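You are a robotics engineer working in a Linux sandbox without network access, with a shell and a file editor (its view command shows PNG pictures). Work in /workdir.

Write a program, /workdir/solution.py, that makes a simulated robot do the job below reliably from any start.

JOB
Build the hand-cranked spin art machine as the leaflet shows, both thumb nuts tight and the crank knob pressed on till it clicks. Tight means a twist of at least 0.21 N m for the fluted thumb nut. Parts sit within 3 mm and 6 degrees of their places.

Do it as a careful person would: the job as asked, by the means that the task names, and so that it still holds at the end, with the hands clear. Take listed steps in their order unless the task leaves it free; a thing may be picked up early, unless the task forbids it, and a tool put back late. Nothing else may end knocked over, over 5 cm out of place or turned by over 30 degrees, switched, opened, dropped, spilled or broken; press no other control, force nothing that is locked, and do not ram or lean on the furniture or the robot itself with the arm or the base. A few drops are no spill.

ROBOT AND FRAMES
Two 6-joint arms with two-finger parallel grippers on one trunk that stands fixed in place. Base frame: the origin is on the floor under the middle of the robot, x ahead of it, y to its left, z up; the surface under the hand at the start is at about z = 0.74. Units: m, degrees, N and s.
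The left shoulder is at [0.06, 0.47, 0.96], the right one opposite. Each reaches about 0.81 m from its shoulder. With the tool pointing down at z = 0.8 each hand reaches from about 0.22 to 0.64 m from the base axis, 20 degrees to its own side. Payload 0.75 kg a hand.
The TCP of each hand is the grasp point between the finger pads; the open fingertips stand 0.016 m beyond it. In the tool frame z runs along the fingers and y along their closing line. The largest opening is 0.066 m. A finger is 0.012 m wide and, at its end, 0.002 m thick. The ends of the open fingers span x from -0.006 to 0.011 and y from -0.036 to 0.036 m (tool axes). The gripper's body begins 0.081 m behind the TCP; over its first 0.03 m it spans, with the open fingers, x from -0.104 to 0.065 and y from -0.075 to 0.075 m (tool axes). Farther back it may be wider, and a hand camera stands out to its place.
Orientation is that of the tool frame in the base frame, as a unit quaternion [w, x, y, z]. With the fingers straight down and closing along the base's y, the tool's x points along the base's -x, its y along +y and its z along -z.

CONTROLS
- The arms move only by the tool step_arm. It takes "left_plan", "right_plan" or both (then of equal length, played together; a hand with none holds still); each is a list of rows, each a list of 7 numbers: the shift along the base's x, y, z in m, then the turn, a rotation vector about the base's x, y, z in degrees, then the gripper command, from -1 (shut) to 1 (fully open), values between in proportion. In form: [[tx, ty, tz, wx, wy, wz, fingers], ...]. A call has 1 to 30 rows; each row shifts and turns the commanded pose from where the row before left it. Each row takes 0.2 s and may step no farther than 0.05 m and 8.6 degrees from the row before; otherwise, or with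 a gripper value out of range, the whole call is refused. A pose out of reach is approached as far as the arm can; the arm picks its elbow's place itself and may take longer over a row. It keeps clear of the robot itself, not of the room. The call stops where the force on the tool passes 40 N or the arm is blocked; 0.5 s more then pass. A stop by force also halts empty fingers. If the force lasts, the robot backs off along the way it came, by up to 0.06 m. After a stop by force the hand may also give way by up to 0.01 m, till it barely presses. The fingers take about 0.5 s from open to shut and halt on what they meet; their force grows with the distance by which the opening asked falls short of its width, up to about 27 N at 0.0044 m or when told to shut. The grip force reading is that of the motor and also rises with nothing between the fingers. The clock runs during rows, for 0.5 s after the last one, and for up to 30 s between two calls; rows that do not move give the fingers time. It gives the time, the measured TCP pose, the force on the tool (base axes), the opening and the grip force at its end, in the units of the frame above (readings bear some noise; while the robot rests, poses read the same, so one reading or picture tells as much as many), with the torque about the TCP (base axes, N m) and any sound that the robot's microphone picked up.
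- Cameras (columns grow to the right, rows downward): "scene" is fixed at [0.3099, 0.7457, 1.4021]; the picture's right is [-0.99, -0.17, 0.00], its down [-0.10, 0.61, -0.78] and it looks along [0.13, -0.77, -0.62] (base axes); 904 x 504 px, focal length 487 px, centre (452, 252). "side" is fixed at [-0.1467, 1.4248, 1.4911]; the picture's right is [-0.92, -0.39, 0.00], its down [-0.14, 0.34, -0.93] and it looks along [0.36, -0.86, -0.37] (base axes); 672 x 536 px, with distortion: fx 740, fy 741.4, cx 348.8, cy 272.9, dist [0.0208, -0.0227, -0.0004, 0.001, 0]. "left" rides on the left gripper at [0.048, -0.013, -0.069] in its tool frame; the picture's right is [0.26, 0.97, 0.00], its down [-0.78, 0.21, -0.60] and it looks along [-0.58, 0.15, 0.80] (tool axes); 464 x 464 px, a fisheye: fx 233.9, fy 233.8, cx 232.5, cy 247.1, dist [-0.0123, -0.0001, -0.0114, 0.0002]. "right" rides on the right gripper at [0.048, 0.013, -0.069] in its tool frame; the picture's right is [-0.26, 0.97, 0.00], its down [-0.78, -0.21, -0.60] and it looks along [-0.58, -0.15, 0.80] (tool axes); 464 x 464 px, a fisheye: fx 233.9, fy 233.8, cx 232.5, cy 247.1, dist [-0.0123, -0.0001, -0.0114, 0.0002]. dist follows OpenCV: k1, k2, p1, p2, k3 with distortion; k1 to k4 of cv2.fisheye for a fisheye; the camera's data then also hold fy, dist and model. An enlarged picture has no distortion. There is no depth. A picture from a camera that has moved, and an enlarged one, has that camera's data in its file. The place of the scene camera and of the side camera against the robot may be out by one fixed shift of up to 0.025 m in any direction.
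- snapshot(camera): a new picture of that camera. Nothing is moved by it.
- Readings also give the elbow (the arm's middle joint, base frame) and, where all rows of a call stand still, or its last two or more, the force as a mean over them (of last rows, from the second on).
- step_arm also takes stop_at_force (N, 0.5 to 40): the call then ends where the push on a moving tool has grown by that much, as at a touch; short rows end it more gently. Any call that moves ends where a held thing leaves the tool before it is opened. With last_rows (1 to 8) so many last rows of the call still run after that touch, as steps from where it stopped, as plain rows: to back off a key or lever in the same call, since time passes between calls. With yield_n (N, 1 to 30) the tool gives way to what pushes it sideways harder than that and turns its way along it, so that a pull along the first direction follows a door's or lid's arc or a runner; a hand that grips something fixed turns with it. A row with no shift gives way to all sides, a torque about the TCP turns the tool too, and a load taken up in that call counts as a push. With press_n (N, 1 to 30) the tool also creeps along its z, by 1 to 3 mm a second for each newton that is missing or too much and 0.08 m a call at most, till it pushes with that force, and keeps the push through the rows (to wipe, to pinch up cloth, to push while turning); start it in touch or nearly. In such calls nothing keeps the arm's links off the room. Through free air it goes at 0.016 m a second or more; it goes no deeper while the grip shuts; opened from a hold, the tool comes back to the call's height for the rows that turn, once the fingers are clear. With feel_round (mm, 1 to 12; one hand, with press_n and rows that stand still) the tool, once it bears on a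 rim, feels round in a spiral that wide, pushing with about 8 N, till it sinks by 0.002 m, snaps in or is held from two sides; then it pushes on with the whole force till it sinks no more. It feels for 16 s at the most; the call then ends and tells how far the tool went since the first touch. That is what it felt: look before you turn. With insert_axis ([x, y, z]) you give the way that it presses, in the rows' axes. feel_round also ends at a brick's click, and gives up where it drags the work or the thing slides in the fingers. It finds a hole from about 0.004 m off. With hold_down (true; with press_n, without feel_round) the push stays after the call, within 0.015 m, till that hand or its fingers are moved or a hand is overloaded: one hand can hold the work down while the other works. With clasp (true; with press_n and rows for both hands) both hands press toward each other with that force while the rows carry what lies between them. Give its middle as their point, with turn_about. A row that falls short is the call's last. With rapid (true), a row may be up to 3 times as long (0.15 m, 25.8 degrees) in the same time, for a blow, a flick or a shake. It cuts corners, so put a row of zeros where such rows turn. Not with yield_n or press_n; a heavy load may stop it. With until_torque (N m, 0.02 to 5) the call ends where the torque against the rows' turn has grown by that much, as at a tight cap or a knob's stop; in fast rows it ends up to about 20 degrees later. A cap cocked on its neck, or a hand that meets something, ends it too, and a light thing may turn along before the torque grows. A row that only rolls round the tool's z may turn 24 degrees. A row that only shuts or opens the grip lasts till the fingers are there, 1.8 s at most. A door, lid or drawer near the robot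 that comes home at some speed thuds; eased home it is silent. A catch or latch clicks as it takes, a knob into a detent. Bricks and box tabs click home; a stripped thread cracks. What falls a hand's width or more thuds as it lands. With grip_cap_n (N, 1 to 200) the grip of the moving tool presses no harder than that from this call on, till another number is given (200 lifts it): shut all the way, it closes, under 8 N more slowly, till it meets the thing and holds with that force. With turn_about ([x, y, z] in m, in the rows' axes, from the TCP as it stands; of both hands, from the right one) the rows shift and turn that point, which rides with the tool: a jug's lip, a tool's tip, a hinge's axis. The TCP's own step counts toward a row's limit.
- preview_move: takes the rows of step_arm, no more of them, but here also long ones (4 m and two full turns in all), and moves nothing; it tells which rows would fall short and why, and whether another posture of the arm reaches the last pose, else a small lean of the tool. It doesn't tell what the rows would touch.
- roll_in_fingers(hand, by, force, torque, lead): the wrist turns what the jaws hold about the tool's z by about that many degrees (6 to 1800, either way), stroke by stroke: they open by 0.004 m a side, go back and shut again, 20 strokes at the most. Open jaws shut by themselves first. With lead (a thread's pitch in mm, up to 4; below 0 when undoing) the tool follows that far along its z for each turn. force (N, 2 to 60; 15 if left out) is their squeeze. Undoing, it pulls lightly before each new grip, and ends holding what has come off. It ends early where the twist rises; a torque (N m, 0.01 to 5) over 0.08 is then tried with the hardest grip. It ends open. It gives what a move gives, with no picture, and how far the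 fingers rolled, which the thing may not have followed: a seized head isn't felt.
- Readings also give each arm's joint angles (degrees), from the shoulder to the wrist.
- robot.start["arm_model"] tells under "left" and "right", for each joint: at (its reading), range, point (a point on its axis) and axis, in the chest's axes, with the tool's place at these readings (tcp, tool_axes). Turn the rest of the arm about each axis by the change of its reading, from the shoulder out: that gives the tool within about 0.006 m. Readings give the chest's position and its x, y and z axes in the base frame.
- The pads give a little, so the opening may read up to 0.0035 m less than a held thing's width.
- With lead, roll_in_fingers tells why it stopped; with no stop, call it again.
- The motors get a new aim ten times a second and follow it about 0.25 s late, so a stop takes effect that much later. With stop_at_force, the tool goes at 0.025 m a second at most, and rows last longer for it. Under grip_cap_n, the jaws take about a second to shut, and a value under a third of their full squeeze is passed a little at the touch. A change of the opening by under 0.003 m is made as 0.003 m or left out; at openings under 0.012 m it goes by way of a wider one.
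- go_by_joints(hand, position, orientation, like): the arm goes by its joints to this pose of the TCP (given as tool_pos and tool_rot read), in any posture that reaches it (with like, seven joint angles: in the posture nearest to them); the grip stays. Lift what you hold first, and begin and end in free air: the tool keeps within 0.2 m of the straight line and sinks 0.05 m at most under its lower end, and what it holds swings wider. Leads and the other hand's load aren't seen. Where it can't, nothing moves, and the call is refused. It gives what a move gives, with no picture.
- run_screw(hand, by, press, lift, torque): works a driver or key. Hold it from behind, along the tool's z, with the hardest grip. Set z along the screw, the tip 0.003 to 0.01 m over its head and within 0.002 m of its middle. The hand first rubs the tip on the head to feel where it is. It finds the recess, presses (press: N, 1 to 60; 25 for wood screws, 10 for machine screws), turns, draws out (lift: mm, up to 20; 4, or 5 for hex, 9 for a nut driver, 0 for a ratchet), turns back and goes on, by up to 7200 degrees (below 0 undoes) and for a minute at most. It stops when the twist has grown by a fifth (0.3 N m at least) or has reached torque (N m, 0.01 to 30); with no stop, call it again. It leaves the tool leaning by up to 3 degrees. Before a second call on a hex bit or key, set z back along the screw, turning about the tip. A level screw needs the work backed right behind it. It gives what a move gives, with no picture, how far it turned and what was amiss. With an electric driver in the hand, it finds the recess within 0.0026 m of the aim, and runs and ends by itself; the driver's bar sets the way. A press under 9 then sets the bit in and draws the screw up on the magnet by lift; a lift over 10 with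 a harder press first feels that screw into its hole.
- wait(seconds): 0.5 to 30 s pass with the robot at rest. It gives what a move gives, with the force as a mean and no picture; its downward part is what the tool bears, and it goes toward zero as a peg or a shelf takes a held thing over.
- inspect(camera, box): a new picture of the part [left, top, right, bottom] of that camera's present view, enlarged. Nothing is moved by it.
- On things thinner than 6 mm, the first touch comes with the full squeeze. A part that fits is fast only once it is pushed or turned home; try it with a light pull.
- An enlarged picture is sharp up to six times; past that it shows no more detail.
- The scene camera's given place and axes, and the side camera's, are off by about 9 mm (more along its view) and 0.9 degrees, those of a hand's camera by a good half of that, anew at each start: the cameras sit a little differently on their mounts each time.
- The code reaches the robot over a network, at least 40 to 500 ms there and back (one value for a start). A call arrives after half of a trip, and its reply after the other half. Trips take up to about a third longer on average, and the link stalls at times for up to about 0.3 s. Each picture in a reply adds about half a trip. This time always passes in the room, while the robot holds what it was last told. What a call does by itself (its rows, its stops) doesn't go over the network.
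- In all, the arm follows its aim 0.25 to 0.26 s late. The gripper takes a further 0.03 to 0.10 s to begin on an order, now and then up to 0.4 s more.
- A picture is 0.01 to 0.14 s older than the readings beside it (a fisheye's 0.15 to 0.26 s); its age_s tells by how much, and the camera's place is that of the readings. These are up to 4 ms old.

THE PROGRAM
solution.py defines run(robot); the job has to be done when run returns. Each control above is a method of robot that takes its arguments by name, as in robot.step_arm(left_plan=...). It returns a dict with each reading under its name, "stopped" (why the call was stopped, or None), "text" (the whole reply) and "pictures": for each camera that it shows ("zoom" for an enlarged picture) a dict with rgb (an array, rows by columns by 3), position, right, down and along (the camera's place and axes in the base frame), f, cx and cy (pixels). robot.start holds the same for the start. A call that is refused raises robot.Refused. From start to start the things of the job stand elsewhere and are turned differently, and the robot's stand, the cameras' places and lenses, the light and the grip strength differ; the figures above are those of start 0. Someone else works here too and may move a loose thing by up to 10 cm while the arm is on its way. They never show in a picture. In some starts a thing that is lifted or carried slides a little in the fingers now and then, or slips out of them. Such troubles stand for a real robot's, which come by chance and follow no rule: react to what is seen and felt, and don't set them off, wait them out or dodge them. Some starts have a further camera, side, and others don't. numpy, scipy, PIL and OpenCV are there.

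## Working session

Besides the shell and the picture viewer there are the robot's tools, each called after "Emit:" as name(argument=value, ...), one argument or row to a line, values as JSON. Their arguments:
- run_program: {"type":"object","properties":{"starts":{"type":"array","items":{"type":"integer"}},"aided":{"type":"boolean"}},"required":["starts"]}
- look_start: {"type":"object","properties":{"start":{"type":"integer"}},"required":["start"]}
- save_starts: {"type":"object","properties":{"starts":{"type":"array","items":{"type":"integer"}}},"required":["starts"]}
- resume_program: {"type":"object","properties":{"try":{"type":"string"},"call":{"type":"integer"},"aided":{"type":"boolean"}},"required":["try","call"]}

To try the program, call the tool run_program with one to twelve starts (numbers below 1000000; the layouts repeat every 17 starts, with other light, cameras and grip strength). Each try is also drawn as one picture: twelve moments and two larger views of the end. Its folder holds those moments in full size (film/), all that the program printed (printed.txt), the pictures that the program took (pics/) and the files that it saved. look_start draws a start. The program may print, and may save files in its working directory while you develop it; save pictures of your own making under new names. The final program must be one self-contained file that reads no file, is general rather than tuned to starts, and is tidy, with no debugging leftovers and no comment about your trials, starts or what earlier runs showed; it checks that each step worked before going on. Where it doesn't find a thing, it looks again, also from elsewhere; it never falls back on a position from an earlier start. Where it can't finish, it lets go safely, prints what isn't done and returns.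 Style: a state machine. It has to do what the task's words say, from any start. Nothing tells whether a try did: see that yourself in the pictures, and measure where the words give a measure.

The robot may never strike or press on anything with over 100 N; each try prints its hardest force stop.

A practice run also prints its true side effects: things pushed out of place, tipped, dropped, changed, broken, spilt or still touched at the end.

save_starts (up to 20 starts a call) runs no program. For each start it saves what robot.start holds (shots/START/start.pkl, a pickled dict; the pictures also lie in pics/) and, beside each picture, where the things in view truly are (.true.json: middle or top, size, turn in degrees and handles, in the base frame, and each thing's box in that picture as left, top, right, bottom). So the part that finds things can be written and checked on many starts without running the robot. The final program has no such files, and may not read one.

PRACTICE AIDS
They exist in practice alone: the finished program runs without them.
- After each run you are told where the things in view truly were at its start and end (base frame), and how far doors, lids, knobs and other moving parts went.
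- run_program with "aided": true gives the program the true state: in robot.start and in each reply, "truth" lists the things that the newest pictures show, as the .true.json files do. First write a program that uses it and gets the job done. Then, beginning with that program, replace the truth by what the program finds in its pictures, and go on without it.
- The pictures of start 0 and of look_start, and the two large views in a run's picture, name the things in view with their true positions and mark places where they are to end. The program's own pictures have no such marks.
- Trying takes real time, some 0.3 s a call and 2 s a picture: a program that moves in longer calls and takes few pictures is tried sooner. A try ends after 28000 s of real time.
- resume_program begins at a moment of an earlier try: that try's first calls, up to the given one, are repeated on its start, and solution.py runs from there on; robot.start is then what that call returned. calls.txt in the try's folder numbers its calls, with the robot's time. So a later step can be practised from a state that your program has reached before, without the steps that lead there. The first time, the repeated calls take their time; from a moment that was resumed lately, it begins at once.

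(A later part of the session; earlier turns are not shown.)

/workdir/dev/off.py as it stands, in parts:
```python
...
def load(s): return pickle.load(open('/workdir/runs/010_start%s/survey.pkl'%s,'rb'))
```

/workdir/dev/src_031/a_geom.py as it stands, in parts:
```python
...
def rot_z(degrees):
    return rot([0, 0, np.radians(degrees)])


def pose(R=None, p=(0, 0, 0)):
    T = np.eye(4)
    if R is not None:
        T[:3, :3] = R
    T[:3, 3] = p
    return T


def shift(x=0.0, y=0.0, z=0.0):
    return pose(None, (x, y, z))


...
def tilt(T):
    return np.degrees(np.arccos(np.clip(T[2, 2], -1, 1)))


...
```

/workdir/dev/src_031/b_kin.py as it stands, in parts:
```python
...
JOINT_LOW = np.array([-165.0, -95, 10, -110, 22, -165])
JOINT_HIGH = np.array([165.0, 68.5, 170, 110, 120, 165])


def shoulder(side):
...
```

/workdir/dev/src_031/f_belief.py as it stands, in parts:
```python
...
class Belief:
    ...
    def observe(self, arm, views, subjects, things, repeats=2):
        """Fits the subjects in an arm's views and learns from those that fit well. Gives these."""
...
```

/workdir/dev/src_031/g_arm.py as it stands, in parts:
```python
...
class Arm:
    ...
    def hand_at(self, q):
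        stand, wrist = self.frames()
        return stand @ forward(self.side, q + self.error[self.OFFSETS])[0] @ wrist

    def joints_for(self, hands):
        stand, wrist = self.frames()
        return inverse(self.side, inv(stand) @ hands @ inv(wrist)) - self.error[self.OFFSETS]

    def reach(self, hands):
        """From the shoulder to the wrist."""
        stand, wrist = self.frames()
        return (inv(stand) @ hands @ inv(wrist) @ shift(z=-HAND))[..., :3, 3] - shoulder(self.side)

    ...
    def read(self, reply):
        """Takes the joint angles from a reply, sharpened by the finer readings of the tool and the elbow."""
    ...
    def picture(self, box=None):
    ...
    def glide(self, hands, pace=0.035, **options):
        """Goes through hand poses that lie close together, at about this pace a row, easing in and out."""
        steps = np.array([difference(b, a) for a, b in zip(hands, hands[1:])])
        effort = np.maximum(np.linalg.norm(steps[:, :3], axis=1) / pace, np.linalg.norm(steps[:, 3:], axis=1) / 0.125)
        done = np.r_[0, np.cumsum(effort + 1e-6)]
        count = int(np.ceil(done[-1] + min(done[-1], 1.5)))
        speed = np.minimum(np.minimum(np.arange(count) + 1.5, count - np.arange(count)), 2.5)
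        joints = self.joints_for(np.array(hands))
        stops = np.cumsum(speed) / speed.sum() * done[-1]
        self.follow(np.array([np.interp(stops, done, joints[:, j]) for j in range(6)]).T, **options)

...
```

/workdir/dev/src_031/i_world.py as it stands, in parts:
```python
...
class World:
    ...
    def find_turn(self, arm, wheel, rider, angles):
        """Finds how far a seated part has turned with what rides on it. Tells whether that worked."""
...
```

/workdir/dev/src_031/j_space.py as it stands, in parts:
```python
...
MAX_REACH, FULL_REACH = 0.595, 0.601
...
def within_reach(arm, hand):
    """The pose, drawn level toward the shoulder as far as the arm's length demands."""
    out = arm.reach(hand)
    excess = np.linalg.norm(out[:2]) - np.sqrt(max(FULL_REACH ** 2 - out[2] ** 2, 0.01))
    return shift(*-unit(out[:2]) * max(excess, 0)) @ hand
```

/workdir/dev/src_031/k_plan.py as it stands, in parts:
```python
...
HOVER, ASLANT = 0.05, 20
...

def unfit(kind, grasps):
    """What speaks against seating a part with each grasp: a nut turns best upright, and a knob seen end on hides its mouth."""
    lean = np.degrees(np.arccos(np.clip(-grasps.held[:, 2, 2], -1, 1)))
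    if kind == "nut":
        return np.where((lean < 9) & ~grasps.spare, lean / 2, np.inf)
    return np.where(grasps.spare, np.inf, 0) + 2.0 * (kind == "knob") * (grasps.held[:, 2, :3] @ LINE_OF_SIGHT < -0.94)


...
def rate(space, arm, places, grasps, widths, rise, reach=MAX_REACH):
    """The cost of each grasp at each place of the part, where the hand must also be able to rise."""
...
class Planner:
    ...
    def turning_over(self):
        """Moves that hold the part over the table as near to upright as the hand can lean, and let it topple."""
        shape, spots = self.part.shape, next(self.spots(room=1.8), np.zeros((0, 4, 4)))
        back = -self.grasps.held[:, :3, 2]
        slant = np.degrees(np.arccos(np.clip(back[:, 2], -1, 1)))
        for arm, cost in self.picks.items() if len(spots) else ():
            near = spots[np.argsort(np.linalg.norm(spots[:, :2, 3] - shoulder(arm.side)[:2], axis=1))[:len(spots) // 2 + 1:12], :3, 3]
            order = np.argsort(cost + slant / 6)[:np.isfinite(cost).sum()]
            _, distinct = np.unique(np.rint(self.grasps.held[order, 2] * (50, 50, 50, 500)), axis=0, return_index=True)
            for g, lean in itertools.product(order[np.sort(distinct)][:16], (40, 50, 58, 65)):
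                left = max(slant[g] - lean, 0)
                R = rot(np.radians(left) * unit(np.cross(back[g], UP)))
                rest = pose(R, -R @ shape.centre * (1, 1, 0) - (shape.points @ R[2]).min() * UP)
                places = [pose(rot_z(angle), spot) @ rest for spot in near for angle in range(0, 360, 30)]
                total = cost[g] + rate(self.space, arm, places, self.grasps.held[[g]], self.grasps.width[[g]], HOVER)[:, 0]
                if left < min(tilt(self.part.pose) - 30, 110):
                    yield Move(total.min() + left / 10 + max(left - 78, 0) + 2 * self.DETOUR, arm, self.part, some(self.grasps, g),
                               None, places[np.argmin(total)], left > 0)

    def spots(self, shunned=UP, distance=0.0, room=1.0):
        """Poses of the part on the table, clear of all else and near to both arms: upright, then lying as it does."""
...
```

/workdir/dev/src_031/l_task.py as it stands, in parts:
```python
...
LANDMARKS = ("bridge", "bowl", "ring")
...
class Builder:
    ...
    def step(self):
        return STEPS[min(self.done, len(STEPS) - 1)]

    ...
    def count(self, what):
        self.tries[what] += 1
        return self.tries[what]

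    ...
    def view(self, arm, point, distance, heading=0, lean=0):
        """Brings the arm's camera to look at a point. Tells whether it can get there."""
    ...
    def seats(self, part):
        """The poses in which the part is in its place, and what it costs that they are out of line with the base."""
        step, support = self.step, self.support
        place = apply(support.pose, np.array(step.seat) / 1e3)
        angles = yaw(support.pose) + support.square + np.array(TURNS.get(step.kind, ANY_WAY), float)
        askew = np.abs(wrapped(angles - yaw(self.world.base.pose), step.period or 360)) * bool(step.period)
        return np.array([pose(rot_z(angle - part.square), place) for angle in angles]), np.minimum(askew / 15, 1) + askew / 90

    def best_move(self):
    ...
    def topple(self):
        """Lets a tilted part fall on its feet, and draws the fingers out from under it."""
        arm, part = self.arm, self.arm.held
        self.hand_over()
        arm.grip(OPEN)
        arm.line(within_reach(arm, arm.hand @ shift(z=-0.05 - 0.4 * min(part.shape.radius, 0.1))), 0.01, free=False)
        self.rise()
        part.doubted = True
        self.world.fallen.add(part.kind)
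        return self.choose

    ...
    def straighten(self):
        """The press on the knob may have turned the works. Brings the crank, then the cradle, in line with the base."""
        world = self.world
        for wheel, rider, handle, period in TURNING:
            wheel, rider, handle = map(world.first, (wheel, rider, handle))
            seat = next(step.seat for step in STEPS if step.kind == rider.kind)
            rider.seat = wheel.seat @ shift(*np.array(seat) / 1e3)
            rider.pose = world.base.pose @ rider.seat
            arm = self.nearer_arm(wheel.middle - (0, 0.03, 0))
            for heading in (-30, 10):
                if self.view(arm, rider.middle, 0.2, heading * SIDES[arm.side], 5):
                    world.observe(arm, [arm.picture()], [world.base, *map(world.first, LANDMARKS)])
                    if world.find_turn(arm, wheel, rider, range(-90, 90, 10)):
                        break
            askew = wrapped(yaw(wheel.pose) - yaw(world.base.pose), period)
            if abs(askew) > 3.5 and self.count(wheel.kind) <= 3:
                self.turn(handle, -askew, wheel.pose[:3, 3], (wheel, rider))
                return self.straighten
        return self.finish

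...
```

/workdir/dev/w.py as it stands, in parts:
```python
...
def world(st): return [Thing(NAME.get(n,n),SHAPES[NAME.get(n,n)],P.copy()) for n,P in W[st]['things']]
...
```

```bash
cd /workdir && cat dev/lg.py; for s in 70 72 77; do echo == $s; grep -n "at its end" runs/031_start$s/texts.txt | head -3 | cut -c1-400; done
```

```text
"""lg.py RUNGLOB [-v from to]: compact view of logs"""
import sys,glob,re,os
a=sys.argv[1:]
for f in sorted(glob.glob('/workdir/runs/%s*/log.txt'%a[0])):
    L=open(f).read().split('\n')
    if len(a)>1:
        lo,hi=int(a[1]),int(a[2])
        for l in L:
            m=re.match(r'(\d+) ',l)
            if l and (not m or lo<=int(m[1])<=hi) and (len(a)<4 or re.search(a[3],l)): print(re.sub(r' +',' ',re.sub(r'^(\d+) \d+s',r'\1',l)).replace('[ ','[').replace('-0. ','0 ').replace(' 0. ',' 0 ')[:int(os.environ.get('W',200))])
        continue
    out=[]; last=None
    for l in L:
        m=re.match(r'(\d+) (\d+)s (.*)',l)
        if not m:
            if l.strip(): out.append('\n   '+l[:200])
            continue
        n,t,x=int(m[1]),int(m[2]),m[3].strip()
        if x.startswith('CHOOSE'):
            d=int(x.split()[1])
            if d!=last: out.append('|%d@%d'%(d,n)); last=d
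        elif 'injected' in x: pass
        elif x.startswith(('SETBACK','REFUSED','CRASH','END')): out.append('\n   %d(%ds) %s\n  '%(n,t,x[:110]))
        elif x.startswith('twisted'): out.append('tw'+x[7:].replace(' True ',''))
        elif 'heard: snap' in x: out.append('snap')
        elif x.startswith('!') and 'torque grew' not in x: out.append('\n   %d %s\n  '%(n,x[:130]))
        elif x.startswith(('SEARCH','TOW','SET_DOWN','EASE','PUT_BACK','GIVE_UP','TOPPLE','PUSH')): out.append(x.split()[0].lower())
        elif x.startswith('DROP'): out.append('\n   %d %s'%(n,re.sub(r' +',' ',x)))
        elif x.startswith('feed') and x.count('(')>9 and 'False' in x: out.append('feed%d@%d'%(x.count('('),n))
        elif x.startswith('hold False'): out.append('nohold@%d'%n)
    o=re.sub(r'\n\s*\n','\n',' '.join(out)).rstrip().replace('set_down','sd'); o=re.sub(r'(\|\d+@\d+ +)+(?=\|)','',o); print(f.split('/')[-2],o)
== 70
448:625 step_arm {} right hand out of reach, approached as far as the arm can: row 4 (row 4: joint 5 at its end (1 is at the shoulder); short by 0.033 m and 0.0 degrees) | right joints allow a turn about the tool's z of: [90.0, -250.0] []
450:627 step_arm {} right hand out of reach, approached as far as the arm can: row 2 (row 2: joint 5 at its end (1 is at the shoulder); short by 0.011 m and 0.0 degrees) | right joints allow a turn about the tool's z of: [90.0, -250.0] []
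452:629 step_arm {} right hand out of reach, approached as far as the arm can: row 2 (row 2: joint 5 at its end (1 is at the shoulder); short by 0.012 m and 0.0 degrees) | right joints allow a turn about the tool's z of: [90.0, -250.0] []
== 72
365:512 step_arm {} left hand out of reach, approached as far as the arm can: row 8 (row 8: joint 2, 5 at its end (1 is at the shoulder); short by 0.003 m and 0.0 degrees) | left joints allow a turn about the tool's z of: [150.0, -190.0] []
367:514 step_arm {} left hand out of reach, approached as far as the arm can: row 4 (row 4: joint 5 at its end (1 is at the shoulder); short by 0.011 m and 0.0 degrees) | left joints allow a turn about the tool's z of: [150.0, -190.0] []
369:516 step_arm {} left hand out of reach, approached as far as the arm can: row 2 (row 2: joint 5 at its end (1 is at the shoulder); short by 0.011 m and 0.0 degrees) | left joints allow a turn about the tool's z of: [150.0, -190.0] []
== 77
796:1093 step_arm {} right hand out of reach, approached as far as the arm can: row 2 (row 2: joint 5 at its end (1 is at the shoulder); short by 0.011 m and 0.0 degrees) | right joints allow a turn about the tool's z of: [180.0, -160.0] []
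798:1095 step_arm {} right hand out of reach, approached as far as the arm can: row 1 (row 1: joint 5 at its end (1 is at the shoulder); short by 0.01 m and 1.0 degrees) | right joints allow a turn about the tool's z of: [180.0, -160.0] []
800:1097 step_arm {} right hand out of reach, approached as far as the arm can: row 2 (row 2: joint 5 at its end (1 is at the shoulder); short by 0.013 m and 0.0 degrees) | right joints allow a turn about the tool's z of: [180.0, -160.0] []
```

```bash
cd /workdir && python3 - <<'E'
import pickle,glob
f=sorted(glob.glob('shots/*/start.pkl'))[0]
s=pickle.load(open(f,'rb'))
for side in('left','right'):
    m=s['arm_model'][side]
    for j in m['joints'] if 'joints' in m else m: print(side,j if not isinstance(j,dict) else (j.get('at'),j.get('range')))
E
python3 dev/lg.py 031_start70 610 632; echo; python3 dev/lg.py 031_start72 355 370; echo;  python3 dev/lg.py 031_start77 785 800
```

```text
left at
left range
left point
left axis
left slides
left tcp
left tool_axes
right at
right range
right point
right axis
right slides
right tcp
right tool_axes
613 hold True 78 moved(tool) [3.7 -0.1 3.6 -1.3 -1.3 -0.2] open 44.4
613 CARRY 8 bridge
615 SET_DOWN 8 bridge
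618 hold True 84 moved(tool) [0.5 0.1 -0.1 0.5 0.1 -0.5] open 44.4
619 sink to 5.0 [-0.3 -1.8 4.6 -0.2 0.2 0.1]
621 feed to 0.0 True (-0.4 -1.4|1.9)(-0.2 -1.0|-0.4) [0. 0.2 -0.2] F [-5.2 2.3 1.8]
621 TOPPLE 8 bridge
624 ! step_arm | the right forearm leant on something, up to 12 N | heard: thud [([0.5133, -0.5881, 0.9937], [7.4, -5.0, -4.1])]
624 CHOOSE 8 bridge
624 SEARCH 8 bridge
625 ! step_arm right hand out of reach, approached as far as the arm can: row 4 (row 4: joint 5 at its end (1 is at the shoulder); short by 0.033 m and 0.0 degrees) | [([0.5142, -0.5877, 1.0803], [-15
625 SETBACK the arm does not get there
625 RECOVER 8 bridge
627 ! step_arm right hand out of reach, approached as far as the arm can: row 2 (row 2: joint 5 at its end (1 is at the shoulder); short by 0.011 m and 0.0 degrees) | [([0.5089, -0.584, 1.1011], [23.2
627 SETBACK the arm does not get there
627 RECOVER 8 bridge
629 ! step_arm right hand out of reach, approached as far as the arm can: row 2 (row 2: joint 5 at its end (1 is at the shoulder); short by 0.012 m and 0.0 degrees) | [([0.502, -0.5785, 1.1259], [10.2
629 SETBACK the arm does not get there
629 RECOVER 8 bridge
631 ! step_arm right hand out of reach, approached as far as the arm can: row 2 (row 2: joint 5 at its end (1 is at the shoulder); short by 0.012 m and 1.0 degrees) | [([0.4956, -0.5728, 1.1521], [1.6
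631 SETBACK the arm does not get there
631 RECOVER 8 bridge


785 SET_DOWN 11 teal bottle
788 hold True 97 moved(tool) [0 0 0.1 0 0. 0 ] open 19.9
789 sink to 5.0 [-1.8 0.3 4.3 0.2 0.4 0.1]
792 feed to 0.0 False (-1.8 0.6|1.8)(1.4 -0.8|1.5)(1.1 -0.6|1.5) [0.1 -0.3 -0.2] F [-4.5 1.9 4.3]
792 RELEASE 11 teal bottle
797 obs l d [-0.1 0.3 -0.1 0 0 0. ] ring:93 knob:97
798 obs l d [0. 0 -0.7 0 -0.1 0 ] knob:93
798 CHOOSE 11 teal bottle
798 plan 2.2 right teal bottle [439.6 -335.9] lean 28 seat cpu 0.8
798 APPROACH 11 teal bottle
```

```bash
cd /workdir && python3 - <<'E'
import pickle,glob
f=sorted(glob.glob('shots/*/start.pkl'))[0]
s=pickle.load(open(f,'rb'))
for side in('left','right'):
    print(s['arm_model'][side]['range'])
E
for s in 70 72 77; do grep -n -m2 "TOPPLE" runs/031_start$s/log.txt;  grep -m3 "at its end" runs/031_start$s/log.txt | cut -c1-330; done; cat runs/031_start70/calls.txt | sed -n 620,628p | cut -c1-300; grep -l "leant" runs/03*/log.txt; grep -h "leant" runs/03*/log.txt | cut -c1-200
```

```text
[[-175.0, 175.0], [-104.0, 70.0], [0.0, 0.0], [2.0, 178.0], [-175.0, 175.0], [-105.0, 126.0], [-175.0, 175.0]]
[[-175.0, 175.0], [-104.0, 70.0], [0.0, 0.0], [2.0, 178.0], [-175.0, 175.0], [-105.0, 126.0], [-175.0, 175.0]]
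393:621 819s TOPPLE 8 bridge
625 827s   ! step_arm right hand out of reach, approached as far as the arm can: row 4 (row 4: joint 5 at its end (1 is at the shoulder); short by 0.033 m and 0.0 degrees) |  [([0.5142, -0.5877, 1.0803], [-15.8, 10.5, -5.9])]
627 829s   ! step_arm right hand out of reach, approached as far as the arm can: row 2 (row 2: joint 5 at its end (1 is at the shoulder); short by 0.011 m and 0.0 degrees) |  [([0.5089, -0.584, 1.1011], [23.2, -14.4, 4.0])]
629 831s   ! step_arm right hand out of reach, approached as far as the arm can: row 2 (row 2: joint 5 at its end (1 is at the shoulder); short by 0.012 m and 0.0 degrees) |  [([0.502, -0.5785, 1.1259], [10.2, -7.1, -1.6])]
300:510 668s TOPPLE 7 pillar
512 672s   ! step_arm left hand out of reach, approached as far as the arm can: row 8 (row 8: joint 2, 5 at its end (1 is at the shoulder); short by 0.003 m and 0.0 degrees) |  [([0.2793, 0.0717, 0.8119], [-8.9, 22.6, 3.0])]
514 674s   ! step_arm left hand out of reach, approached as far as the arm can: row 4 (row 4: joint 5 at its end (1 is at the shoulder); short by 0.011 m and 0.0 degrees) |  [([0.2803, 0.0698, 0.8463], [11.1, -26.8, -5.3])]
516 676s   ! step_arm left hand out of reach, approached as far as the arm can: row 2 (row 2: joint 5 at its end (1 is at the shoulder); short by 0.011 m and 0.0 degrees) |  [([0.2816, 0.0673, 0.873], [11.9, -26.0, -3.9])]
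641:1090 1750s TOPPLE 14 cradle
1093 1755s   ! step_arm right hand out of reach, approached as far as the arm can: row 2 (row 2: joint 5 at its end (1 is at the shoulder); short by 0.011 m and 0.0 degrees) |  [([0.407, -0.3607, 0.8379], [16.6, 6.7, -7.1])]
1095 1757s   ! step_arm right hand out of reach, approached as far as the arm can: row 1 (row 1: joint 5 at its end (1 is at the shoulder); short by 0.01 m and 1.0 degrees) |  [([0.4087, -0.361, 0.8487], [16.2, 5.7, -8.0])]
1097 1760s   ! step_arm right hand out of reach, approached as far as the arm can: row 2 (row 2: joint 5 at its end (1 is at the shoulder); short by 0.013 m and 0.0 degrees) |  [([0.41, -0.3621, 0.8676], [15.8, 6.5, -6.6])]
620 817.6 s step_arm
621 818.6 s step_arm
622 820.5 s step_arm
623 823.5 s step_arm
624 825.5 s step_arm
625 827.2 s step_arm
626 828.0 s step_arm
627 829.0 s step_arm
628 829.8 s step_arm
runs/031_start70/log.txt
624 826s   ! step_arm | the right forearm leant on something, up to 12 N | heard: thud [([0.5133, -0.5881, 0.9937], [7.4, -5.0, -4.1])]
```

```bash
cd /workdir && python3 - <<'E'
import re
def sub(path,a,b):
    s=open(path).read(); assert s.count(a)==1,(path,a,s.count(a)); open(path,'w').write(s.replace(a,b))
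sub('src/b_kin.py','JOINT_HIGH = np.array([165.0, 68.5, 170, 110, 120, 165])\n','''JOINT_HIGH = np.array([165.0, 68.5, 170, 110, 120, 165])
JOINT_ENDS = np.array([[-173.0, -102, 4, -173, -103, -173], [173, 69.8, 176, 173, 124, 173]])
''')
sub('src/g_arm.py','''        joints = self.joints_for(np.array(hands))
''','''        joints = np.clip(self.joints_for(np.array(hands)), *JOINT_ENDS)
''')
sub('src/j_space.py','''    """The pose, drawn level toward the shoulder as far as the arm's length demands."""
    out = arm.reach(hand)
''','''    """The pose, leaning no more than the wrist allows and drawn level toward the shoulder as far as the arm's length demands."""
    for _ in range(5):
        q = arm.joints_for(hand)
        if q[4] > JOINT_ENDS[1, 4] - 1:
            hand = pose(arm.hand_at(np.minimum(q, JOINT_ENDS[1] - 1.5))[:3, :3], hand[:3, 3])
    out = arm.reach(hand)
''')
sub('src/k_plan.py','''                total = cost[g] + rate(self.space, arm, places, self.grasps.held[[g]], self.grasps.width[[g]], HOVER)[:, 0]
                if left < min(tilt(self.part.pose) - 30, 110):
''','''                if left < min(tilt(self.part.pose) - 30, 110):
                    held, width = self.grasps.held[[g]], self.grasps.width[[g]]
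                    total = cost[g] + rate(self.space, arm, places, held, width, HOVER)[:, 0] \\
                        + np.minimum(rate(self.space, arm, places, withdrawn(held, self.part), width, 0, FULL_REACH)[:, 0] / 4, 6)
''')
sub('src/k_plan.py','''def unfit(kind, grasps):''','''def withdrawn(hand, part):
    """A pose in which the fingers are out from under a part that topples."""
    return hand @ shift(z=-0.05 - 0.4 * min(part.shape.radius, 0.1))


def unfit(kind, grasps):''')
sub('src/l_task.py','''within_reach(arm, arm.hand @ shift(z=-0.05 - 0.4 * min(part.shape.radius, 0.1)))''','within_reach(arm, withdrawn(arm.hand, part))')
E
cat dev/q5.py | head -50; python3 dev/lg.py 031_start75 1290 1700 "plan|DROP|SETBACK|heard|turn|STRAIGHTEN|PRESS|CHECK|alone|square|push" | tail -50
```

```text
from sim import *
def stage(kind):
    B=layout(1); W=B.world; B.done=0
    for done,st in enumerate(STEPS):
        B.begin(done)
        if st.kind==kind: return B
        p=W.loose(st.kind)[0]; s,c=B.seats(p); p.pose=s[np.argmin(c)]; p.seat=inv(W.base.pose)@p.pose
for kind in (sys.argv[1].split(',') if len(sys.argv)>1 else KIT):
    if kind=='pink bottle': continue
    for rest in RESTS[kind][1:]+[pose(rot([np.pi,0,0]),(0,0,.016))]*(kind=="canvas"):
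        res=[]
        for k in range(4):
            B=stage(kind); W=B.world; p=W.loose(kind)[0]; W.things=[t for t in W.things if t is p or t.kind not in KIT or t.seat is not None]
            p.pose=pose(rot_z(20+85*k),W.base.pose[:3,3]+(-.02,-.33-.1*(kind=='bridge'),0))@rest; txt=''
            for it in range(4):
                m=B.best_move()
                if m is NO_MOVE: txt+='NONE'; break
                B.move=m; goal=B.goal; txt+='%s%.0f/%.0f(%.1f)'%('' if m.spot is None else 'via%.0f:'%tilt(goal),180-tilt(p.pose@m.grasp.taken),180-tilt(goal@m.grasp.held),m.cost); p.pose=goal
                if m.spot is None: break
                if m.topples: txt+='T'; break
            res.append(txt)
        print(kind,round(tilt(rest)),res,flush=True)
1300 plan 4.1 right knob [558.6 51. ] lean 47 seat cpu 3.0
1305 plan 3.6 right knob [559.6 49.8] lean 46 seat cpu 3.7
1335 PRESS 18 knob
1340 alone knob 97 [-0.3 0.5 -1. 0.2 -5.3 0.1]
1346 push [326.9 -6.4 849. ] [2.4 -7.9 10.3]
1347 push [326. -6.9 848.6] [-0.9 -4.1 11. ]
1348 push [325.5 -7.4 848.4] [-5. 2.8 13.4]
1349 push [320.4 -9.4 845.6] [-3.8 -5.3 15.6]
1350 ! step_arm | heard: snap [([0.3218, -0.0025, 0.8611], [-5.5, -2.7, 17.8])]
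1350 push [319.5 -10.6 844.5] [-5.5 -2.7 17.8]
1353 CHECK 18 knob
1356 alone knob 1 [-0.1 0.3 -1.3 -0.5 -0.2 0 ]
1356 alone knob 4 [1. 0.8 1.5 -1.4 1.8 0.1]
1356 alone knob 4 [0.6 0.4 1. -1.2 1.3 0 ]
1360 alone knob 5 [0.9 0.9 1.2 -1.6 1.7 -0.2]
1360 alone knob 6 [0.8 0.9 0.3 -1.4 1.3 -0.1]
1360 alone knob 5 [0.6 0.8 -0.3 -2.1 1.2 0.1]
1364 alone knob 1 [-0.1 -0.1 -0.5 0.1 -0.2 0 ]
1364 alone knob 1 [0. -0.1 -0.3 -0.1 -0.1 0 ]
1364 alone knob 2 [-0.1 0.5 -1.2 -1. -0.3 0 ]
```

```bash
cd /workdir && for f in runs/030_*/log.txt runs/031_*/log.txt; do echo $(basename $(dirname $f)) $(grep -E "square .*vs base" $f | tail -1 | sed 's/.*vs base/sq/') $(grep -E "  turn " $f | sed 's/.*turn //' | tr '\n' ';'); done; grep -n "CRANK_THROW\|KNOB_TOP\|STUD_X" src/d_parts.py | head; python3 dev/lg.py 030_start57 0 3000 "PRESS|push|alone knob|heard" | tail -12
```

```text
030_start51 sq -1.8 crank arm True -0.4;cradle True 0.0;
030_start53 sq -4.5 crank arm True -5.1;crank arm True -0.3;cradle True 1.2;
030_start54 sq -1.1 crank arm True -0.2;cradle True -22.4;crank arm True -0.1;cradle False -0.0;cradle False -0.0;
030_start55 sq 1.2 crank arm True 1.7;cradle True -8.9;crank arm True 1.6;cradle True -0.3;
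030_start57 sq 1.9 crank arm True 1.2;cradle True -11.4;crank arm True 1.3;cradle True -0.1;
030_start58 sq -0.1 crank arm True -0.8;cradle True 0.5;
030_start61 sq 27.5
030_start63 sq -0.0 crank arm True 0.8;cradle True -0.9;
030_start64 sq 1.3 crank arm True 0.1;cradle True -8.7;crank arm True 0.0;cradle True -0.2;
030_start65 sq 1.2 crank arm False 2.8;crank arm True 55.1;crank arm True 4.3;crank arm False 4.3;crank arm True 6.1;crank arm False 6.1;crank arm True 4.3;cradle True 1.4;
030_start66 sq 4.4 crank arm True 6.3;crank arm True 1.5;cradle True -0.5;
030_start67 sq -0.1 crank arm True 2.3;cradle True 0.0;
031_start61 sq 1.8
031_start68 sq -1.4
031_start69 sq 36.2
031_start70 sq -44.5
031_start71 sq 4.4
031_start72 sq -37.0
031_start73 sq -0.5
031_start74 sq 3.0
031_start75 sq 0.1
031_start76 sq -1.0
031_start77 sq -5.6
031_start79 sq -2.0
7:SPINDLE_X, MIDDLE_X, CRANK_X, STUD_X, HOLDER_Y = -56, 12, 85, 158, 50
9:CRANK_THROW, KNOB_TOP = 38, 35.4
32:                         [(PLATE_TOP, 15.6), (HOLDER_TOP - 0.9, 15.6), (HOLDER_TOP, 16.5)], (-STUD_X, y))
33:    for x in (-STUD_X, STUD_X):
41:    holes = [Cone(0, 8, r, at=(x, 0)) for x, r in ((-STUD_X, 4.7), (STUD_X, 4.7), (SPINDLE_X, 8.7), (CRANK_X, 8.7))]
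69:            Solid("orange", block(0, 9.7, CRANK_THROW - 7, 17.6, (CRANK_THROW / 2 + 3.5, 0))),
70:            Solid("orange", Cone(0, 9.7, 8.8, at=(CRANK_THROW, 0))),
71:            *turned("steel", [(9.7, 3.95), (26.8, 3.95), (27.8, 3)], at=(CRANK_THROW, 0))]
107:    "knob": turned("black", [(0, 10.8), (18, 10.8), (26.6, 12.4), (30, 12.25), (32.3, 11), (34.2, 8.6), (KNOB_TOP, 5)], [(0, 4), (18, 4)]),
1230 PRESS 18 knob
1234 alone knob 98 [-0.9 0.1 1.3 1.4 0 0 ]
1240 push [488.6 -123.2 853.4] [11.6 9.2 11.4]
1241 push [488.8 -123.1 853.3] [11.5 8. 13.9]
1242 ! step_arm | heard: snap [([0.4873, -0.1217, 0.8684], [9.6, 8.5, 15.1])]
1242 push [488.6 -123.2 852.3] [9.6 8.5 15.1]
1248 alone knob 98 [-0.5 -0.1 0.3 1.6 -0.1 -0.1]
```

```bash
cd /workdir && ls runs/030_start65 runs/030_start65/film | head -40; python3 dev/lg.py 030_start65 1150 3000 "PRESS|push|alone knob|heard|turn|STRAI|home|SETB|obs" | tail -70; tail -20 runs/030_start65/printed.txt | cut -c1-300
```

```text
runs/030_start65:
calls.txt
ck
film
film.png
fits.pkl
log.txt
pics
printed.txt
solution.py
texts.txt

runs/030_start65/film:
00_0s.png
01_52s.png
02_99s.png
03_138s.png
04_217s.png
05_342s.png
06_531s.png
07_696s.png
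08_863s.png
09_1010s.png
10_1245s.png
11_1496s.png
```

```bash
cd /workdir && python3 dev/lg.py 030_start65;  python3 dev/lg.py 030_start65 1000 3000 "PRESS|push|alone knob|heard|turn|STRAI|home|SETB|obs" | tail -60; cat runs/030_start65/printed.txt | cut -c1-300; cat dev/mf.py
```

```text
030_start65 |4@245 feed18@302 ease |9@505 tw0.34 |10@589 sd tw0.36 |17@931 sd |18@1006 sd snap |19@1094 
   1127(1496s) END done 19 real 2866 cpu 155 rss 247
1006 obs r d [0. -0.1 0.3 0.1 0 0 ] base:96 bridge:93 bowl:62 ring:72
1010 obs l d [-0.9 0.7 0.7 0.1 0 0. ] knob:100
1011 obs l d [-0.1 0 -0.4 0 0 0 ] knob:94
1015 obs l d [0 -0.2 0 0. 0 0 ] knob:88
1033 obs l d [-0.3 -0.3 0.4 -0.1 0 0 ] base:86
1033 obs l d [0 0.1 0.4 0 0. 0 ] knob:100
1034 obs l d [0. -0.1 -0.2 0 0 0 ] knob:100
1038 obs r d [0.2 0.3 -0.1 0.1 0 0. ] base:92
1038 obs r d [-0.3 0.4 0 0 0 0 ] knob:100
1039 obs r d [0.1 -0.1 -0.4 0 0 0 ] knob:93
1040 home 1.0 in 1 [-0.5 -0.8 -0.7 -0.1 0.1 0 ]
1044 obs r d [0.1 0.1 -0.1 0 0 0 ] knob:91
1046 home 0.8 in 1 [-0.6 0.2 -0.9 0 0.1 0 ]
1056 obs r d [0. 0 -0.1 0 0. 0 ] base:99 bridge:87 ~bowl:89 ~ring:0 crank arm:90
1059 home 0.8 in 1 [-0.3 -0.5 0.9 -0.3 0.2 -0.2]
1074 PRESS 18 knob
1078 obs r d [0.2 0 0 0 0 0. ] base:99 bridge:93 bowl:86 ring:81 crank arm:82
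1078 alone knob 86 [-0.5 0 0.4 1.6 0 0 ]
1082 home 0.9 in 1 [-0.7 0.5 0 0.5 -0.2 0 ]
1084 push [438. -231.1 853.3] [-6.9 -4.5 8.9]
1085 push [438.5 -230.8 852.9] [7. 3. 15.1]
1086 push [438.2 -230.9 852.9] [6.4 3. 17.2]
1087 push [438.3 -230.6 852.9] [4.9 1.6 22.4]
1088 ! step_arm | heard: snap [([0.4355, -0.2379, 0.8684], [4.5, 1.9, 25.0])]
1088 push [437.8 -230. 852.2] [4.5 1.9 25. ]
1094 obs r d [0 0 0 0 0. -0.] base:97 bridge:89 bowl:87 ring:84 crank arm:89
1094 alone knob 88 [-0.3 0.2 -0.4 1.4 -0.1 0 ]
1094 STRAIGHTEN 19 knob
1097 obs r d [-0.1 0.2 -0.1 0 0. 0 ] base:89 bridge:91 bowl:65 ring:84
1098 turn crank arm False 2.8
1101 obs r d [0.1 0 -0.1 0 0 0. ] base:90 bridge:72 bowl:86 ring:70
1102 turn crank arm True 55.1
1102 STRAIGHTEN 19 knob
1105 obs r d [-0.1 -0.2 -0.1 0 0 0 ] base:98 ~bridge:54 bowl:82 ring:79
1106 turn crank arm True 4.3
1106 STRAIGHTEN 19 knob
1109 obs r d [0. 0.1 0.2 0 0 0 ] base:91 bridge:66 ~bowl:10 ~ring:100
1110 turn crank arm False 4.3
1113 obs r d [0. 0.3 0.1 0 0 0.1] base:95 bridge:83 bowl:68 ring:75
1114 turn crank arm True 6.1
1114 STRAIGHTEN 19 knob
1117 obs r d [0 0.2 0.1 0 0 0. ] base:86 bridge:77 bowl:86 ring:76
1118 turn crank arm False 6.1
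1121 obs r d [-0.1 0 0. 0 0 0. ] base:77 bridge:69 bowl:79 ring:72
1122 turn crank arm True 4.3
1125 obs r d [0.2 0.1 0.3 0 0 0 ] base:93 bridge:85 ~bowl:44 ring:82
1126 turn cradle True 1.4
"""mf.py start:n[:tag[:view]] ... (RUN env = run number) -> dev/m.png"""
from fv import *
ims=[]
for a in sys.argv[1:]:
    s,n,tag,vi=(a.split(':')+['',''])[:4]; run='%s_start%s'%(os.environ.get('RUN','029'),s); F=pickle.load(open('/workdir/runs/%s/fits.pkl'%run,'rb'))
    f=min([f for f in F if f['tag'].startswith(tag)][::-1],key=lambda f:abs(f['n']-int(n))); subs=mk(f['sub']); th=subs+mk(f['things'])
    if not tag or tag=='disc': subs=[t for t in th if t.kind in KIT]
    V=pic(run,*f['views'][min(int(vi or 0),len(f['views'])-1)]); im=overlay(V,f['camera'],subs,th,scale=float(os.environ.get('S',1))*464/V.rgb.shape[0],gamma=.6,spacing=7); ims.append(cv2.putText(im,a,(4,16),0,.55,(255,0,0),1))
sheet(ims,int(os.environ.get('C',3)))
```

View /workdir/runs/030_start65/film.png

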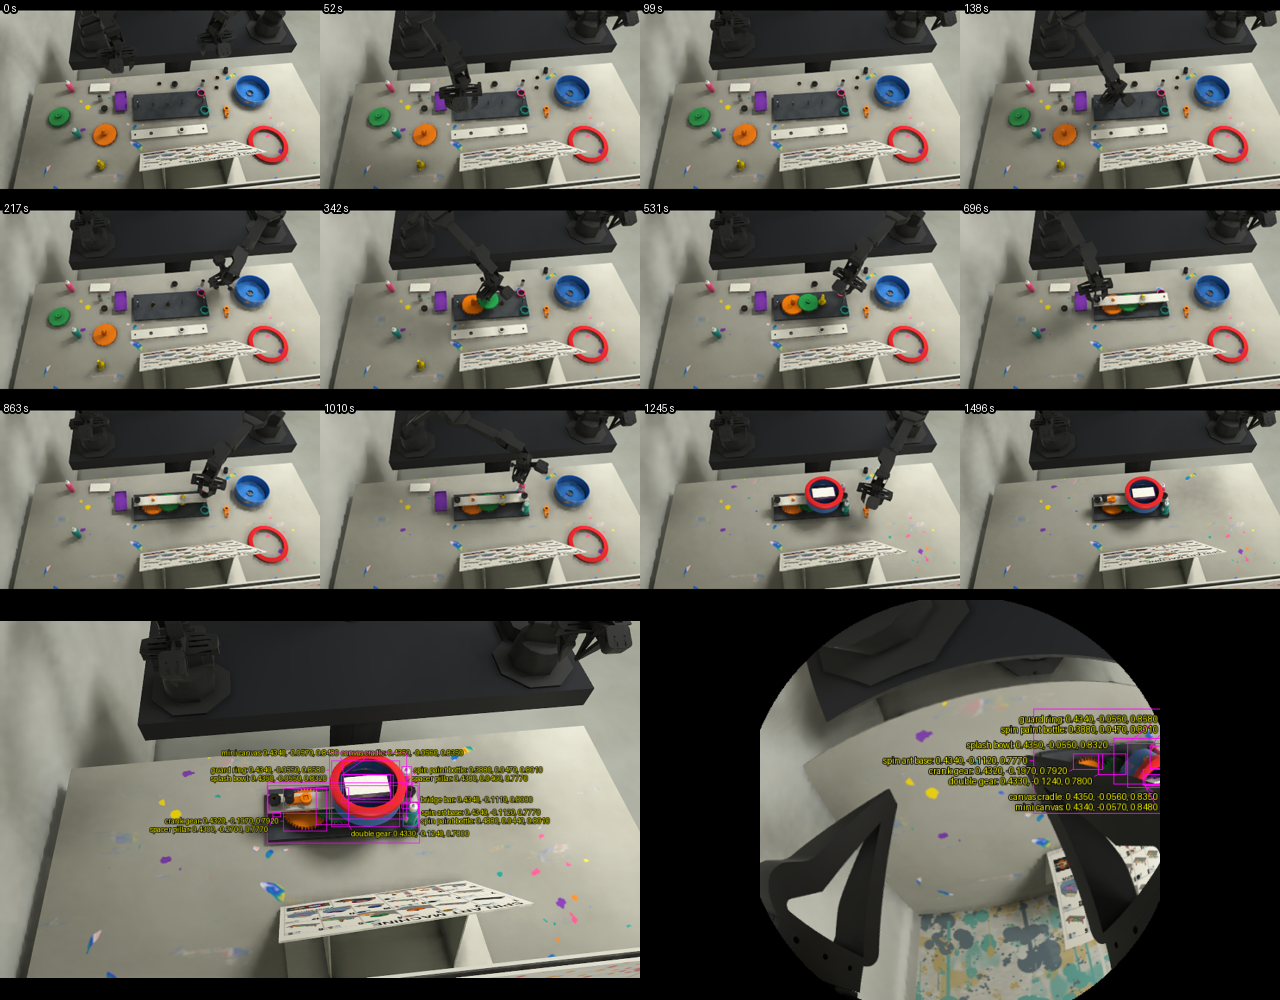

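```bash
cd /workdir && python3 - <<'E'
def sub(path,a,b):
    s=open(path).read(); assert s.count(a)==1,(path,a,s.count(a)); open(path,'w').write(s.replace(a,b))
sub('src/l_task.py','''        return np.array([pose(rot_z(angle - part.square), place) for angle in angles]), np.minimum(askew / 15, 1) + askew / 90
''','''        overhangs = (step.kind == "crank arm") & (askew > askew.min())
        costs = np.where(overhangs, np.inf, np.minimum(askew / 15, 1) + askew / 90)
        return np.array([pose(rot_z(angle - part.square), place) for angle in angles]), costs
''')
sub('src/l_task.py','''            for heading in (-30, 10):
                if self.view(arm, rider.middle, 0.2, heading * SIDES[arm.side], 5):
                    world.observe(arm, [arm.picture()], [world.base, *map(world.first, LANDMARKS)])
                    if world.find_turn(arm, wheel, rider, range(-90, 90, 10)):
                        break
''','''            for heading, lean in ((-30, 5), (10, 5), (-60, 20), (35, 20)):
                if self.view(arm, rider.middle, 0.2, heading * SIDES[arm.side], lean):
                    world.observe(arm, [arm.picture()], [world.base, *map(world.first, LANDMARKS)])
                    if world.find_turn(arm, wheel, rider, range(-90, 90, 10)):
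                        break
            else:
                self.trouble = f"the {wheel.kind} and the {rider.kind} are not to be seen in their place"
                return self.give_up
''')
E
cd dev && time python3 q5.py "bridge,pillar,cradle,nut,bowl,crank gear,teal bottle,crank arm" 2>&1 | cut -c1-220
```

```text
bridge 180 ['via78:38/65(18.0)T', 'via70:45/65(17.7)T', 'via78:38/65(18.0)T', 'via70:45/65(17.7)T']
pillar 90 ['50/40(6.1)', '45/45(7.1)', '50/40(6.2)', 'via90:0/0(9.2)50/40(6.1)']
cradle 90 ['via40:0/50(12.4)T', 'via32:0/58(12.5)T', 'via32:0/58(12.4)T', 'via32:0/58(12.5)T']
cradle 180 ['via78:38/65(17.6)T', 'via77:45/58(17.7)T', 'via78:38/65(17.6)T', 'via77:45/58(17.8)T']
nut 48 ['48/0(2.0)', '48/0(1.7)', '48/0(2.0)', 'via0:13/40(5.1)0/0(0.4)']
nut 90 ['via0:55/35(6.6)0/0(0.4)', 'via0:50/40(6.6)0/0(0.4)', 'via0:55/35(6.8)0/0(0.4)', 'via28:27/40(12.2)T']
nut 180 ['via78:52/50(19.6)T', 'via78:52/50(19.6)T', 'via77:45/58(19.9)T', 'via78:52/50(21.1)T']
bowl 90 ['66/24(3.2)', 'via0:52/38(7.6)4/4(1.1)', '66/24(3.7)', 'via0:65/38(15.0)4/4(1.1)']
bowl 180 ['via100:15/65(41.3)T', 'via100:15/65(41.3)T', 'via100:15/65(41.3)T', 'via100:15/65(41.2)T']
crank gear 137 ['via32:49/58(17.8)T', 'via32:47/58(17.9)T', 'via32:49/58(17.9)T', 'via32:57/58(18.8)T']
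crank gear 180 ['NONE', 'NONE', 'NONE', 'NONE']
teal bottle 90 ['55/35(5.0)', '45/45(5.6)', '45/45(7.4)', 'via90:0/0(10.1)55/35(4.8)']
crank arm 90 ['55/35(7.3)', '45/45(8.4)', '55/35(7.6)', 'via90:0/0(12.4)55/35(7.2)']
crank arm 127 ['via40:37/50(16.5)T', 'via40:37/50(16.2)T', 'via35:52/40(16.8)T', 'via65:26/40(18.6)T']
crank arm 180 ['via78:52/50(21.2)T', 'via70:45/65(17.5)T', 'via70:45/65(17.2)T', 'via80:60/40(21.0)T']
crank arm 127 ['via50:37/40(17.4)T', 'via55:26/50(18.5)T', 'via40:37/50(16.7)T', 'via40:37/50(16.4)T']
crank arm 90 ['50/40(9.6)', 'via90:0/0(13.0)55/35(7.9)', '55/35(8.2)', '45/45(9.5)']
real	2m57.988s
user	2m51.667s
sys	0m3.591s
```

```bash
cd /workdir && W=260 python3 dev/lg.py 031_start74 1150 1215; echo; W=260 python3 dev/lg.py 031_start75 870 925
```

```text
1153 obs l d [0.1 0 0.1 0 0 0 ] pink bottle:81
1160 hold True 85 moved(tool) [-1.3 -0.4 -1.2 0.5 0.2 -0.1] open 18.2
1160 CARRY 12 pink bottle
1161 INSERT 12 pink bottle
1164 hold True 81 moved(tool) [2.7 -1.1 -0.2 0.9 2.4 -0.2] open 18.2
1164 obs l d [-0.2 0.3 0.1 0 0. -0.1] base:79 bridge:61
1165 sink to 22.3 [-2.4 0.9 18.5 0.4 0.4 -0.3]
1168 home 1.2 in 3 [-0.9 0.7 0.6 0.4 0 0.1]
1180 feed to 8.3 False (-0.1 -0.0|16.5)(0.7 -1.2|16.2)(-0.0 1.2|13.5)(0.2 0.4|12.9)(0.5 -0.1|13.0)(0.6 -0.2|13.0)(0.7 -0.2|13.1)(1.4 -1.2|13.0)(1.3 -0.8|13.1)(1.3 -0.9|13.0)(1.9 -1.7|13.2)(0.2 -0.0|13.2) [-0.4 -0.5 0.1] F [-7.1 6.3 4.2]
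1180 SETBACK the pink bottle does not go on
1180 RECOVER 12 pink bottle
1181 CARRY 12 pink bottle
1182 INSERT 12 pink bottle
1185 hold True 86 moved(tool) [-3.9 1.3 0.1 -1.2 -3.5 0.1] open 17.9
1185 obs l d [-0.1 0.1 0 0. 0 0 ] base:77 bridge:65
1186 sink to 22.3 [0 -0.5 23.5 -0.2 -0.1 0.3]
1187 sink to 18.3 [0.3 0.2 18.7 0 -0.1 0 ]
1192 feed to 8.3 True (-0.5 -1.0|16.1)(-0.8 0.3|13.3)(-0.2 -0.3|11.0)(-0.1 -0.2|10.1)(-0.1 -0.2|9.3) [0.1 0.3 0 ] F [-1.2 0.4 3.7]
1197 feed to 1.0 True (0.2 -0.4|7.1)(0.4 -0.6|4.6)(0.5 -0.7|3.6)(0.5 -0.8|2.0)(0.5 -0.7|1.6) [0. 0.1 0 ] F [-0.1 -0.2 3.9]
1197 RELEASE 12 pink bottle
1199 CHECK 12 pink bottle
1202 obs l d [0. 0 0.3 0 -0.1 0 ] base:87 bridge:88
1202 alone pink bottle 69 [-0.6 0.4 0.8 0.3 0.5 0 ]
1202 alone pink bottle 71 [-0.8 0.6 -4.9 0.4 0.5 0 ]
1202 alone pink bottle 32 [0.7 -1. 0.9 -1.5 -1.2 0.1]
1202 CHOOSE 13 bowl
1202 plan 1.1 left bowl [375.3 377.5] lean 8 seat cpu 0.2
1202 APPROACH 13 bowl
1205 obs l d [0. 0 0. 0 0. 0.] ~base:0
1205 obs l d [-0.3 0.5 -0.3 -0.1 0 0 ] bowl:93 ring:77 knob:100
1206 obs l d [-0.1 0.1 -0.2 0 0 0 ] bowl:88
1206 plan 0.7 left bowl [375.4 377.2] lean 8 seat cpu 0.2
1206 TAKE 13 bowl
1207 home 1.5 in 1 [0.8 0.1 1.6 -0.4 -0.8 -0.2]
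1211 obs l d [-0.1 0.1 -0.1 0 0 0 ] bowl:90

875 hold True 93 moved(tool) [0.4 1.8 2. -1.3 0.5 0 ] open 17.5
875 CARRY 12 pink bottle
876 INSERT 12 pink bottle
879 hold True 80 moved(tool) [6.7 -1.3 -0.1 1. 5.7 -0.5] open 17.5
879 obs l d [0.2 1.1 -0.2 0 -0.2 -0.1] base:84 bridge:97
880 sink to 18.3 [0.5 -0.6 19.6 -0.2 -0.1 0.1]
882 home 0.4 in 2 [-0.1 0 0.1 0 0 -0.4]
894 feed to 8.3 False (-0.8 -0.0|16.3)(-1.0 1.0|13.1)(-1.2 0.5|12.1)(0.9 -0.5|12.3)(1.0 -0.6|12.4)(1.1 -0.7|12.4)(1.1 -0.7|12.3)(1.6 -1.6|12.5)(1.8 -1.8|12.5)(2.0 -1.9|12.4)(2.3 -2.3|12.5)(0.4 -0.7|12.2) [0.1 0 0 ] F [-4.4 3.2 7.3]
894 SETBACK the pink bottle does not go on
894 RECOVER 12 pink bottle
895 CARRY 12 pink bottle
896 INSERT 12 pink bottle
899 hold True 92 moved(tool) [-5. 0.5 -0.4 -0.5 -4.5 0 ] open 17.5
899 obs l d [0. 0.3 -0.2 0 0. -0.1] base:77 bridge:98
900 sink to 22.3 [-1.6 -0.6 22.4 0.1 0.1 0.3]
901 sink to 18.3 [-0.6 -0.5 17.8 0 0.1 -0.2]
908 feed to 8.3 True (-0.4 1.3|15.5)(-0.8 -0.4|14.6)(1.9 -1.6|14.2)(-0.1 -0.1|12.9)(-0.5 0.2|11.9)(-0.6 -0.6|10.8)(0.1 -0.1|9.2) [0.2 0.6 0.1] F [-4.2 4.6 1.5]
911 feed to 1.0 True (1.0 -0.0|6.4)(1.0 -1.1|3.7)(0.1 -0.5|1.5) [0.3 0.9 0 ] F [-4.8 4.1 2.1]
911 RELEASE 12 pink bottle
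913 CHECK 12 pink bottle
916 obs l d [0.2 -0.1 -0.1 0 -0.1 0 ] base:89 bridge:91
916 alone pink bottle 73 [-0.4 -0.1 -0.2 0.1 -0.4 0 ]
916 CHOOSE 13 bowl
916 plan 1.0 left bowl [301.4 500.3] lean 0 seat cpu 0.2
916 APPROACH 13 bowl
919 obs l d [-0.8 0.3 -0.5 0 0. -0.1] ~knob:0 ~crank arm:0 bowl:94 ring:88
920 obs l d [-0.2 0 -0.1 0 0 0 ] bowl:93
920 plan 0.6 left bowl [301.5 500.2] lean 0 seat cpu 0.2
920 TAKE 13 bowl
924 obs l d [-0.2 0.1 -0.1 0 0 0 ] bowl:93
```

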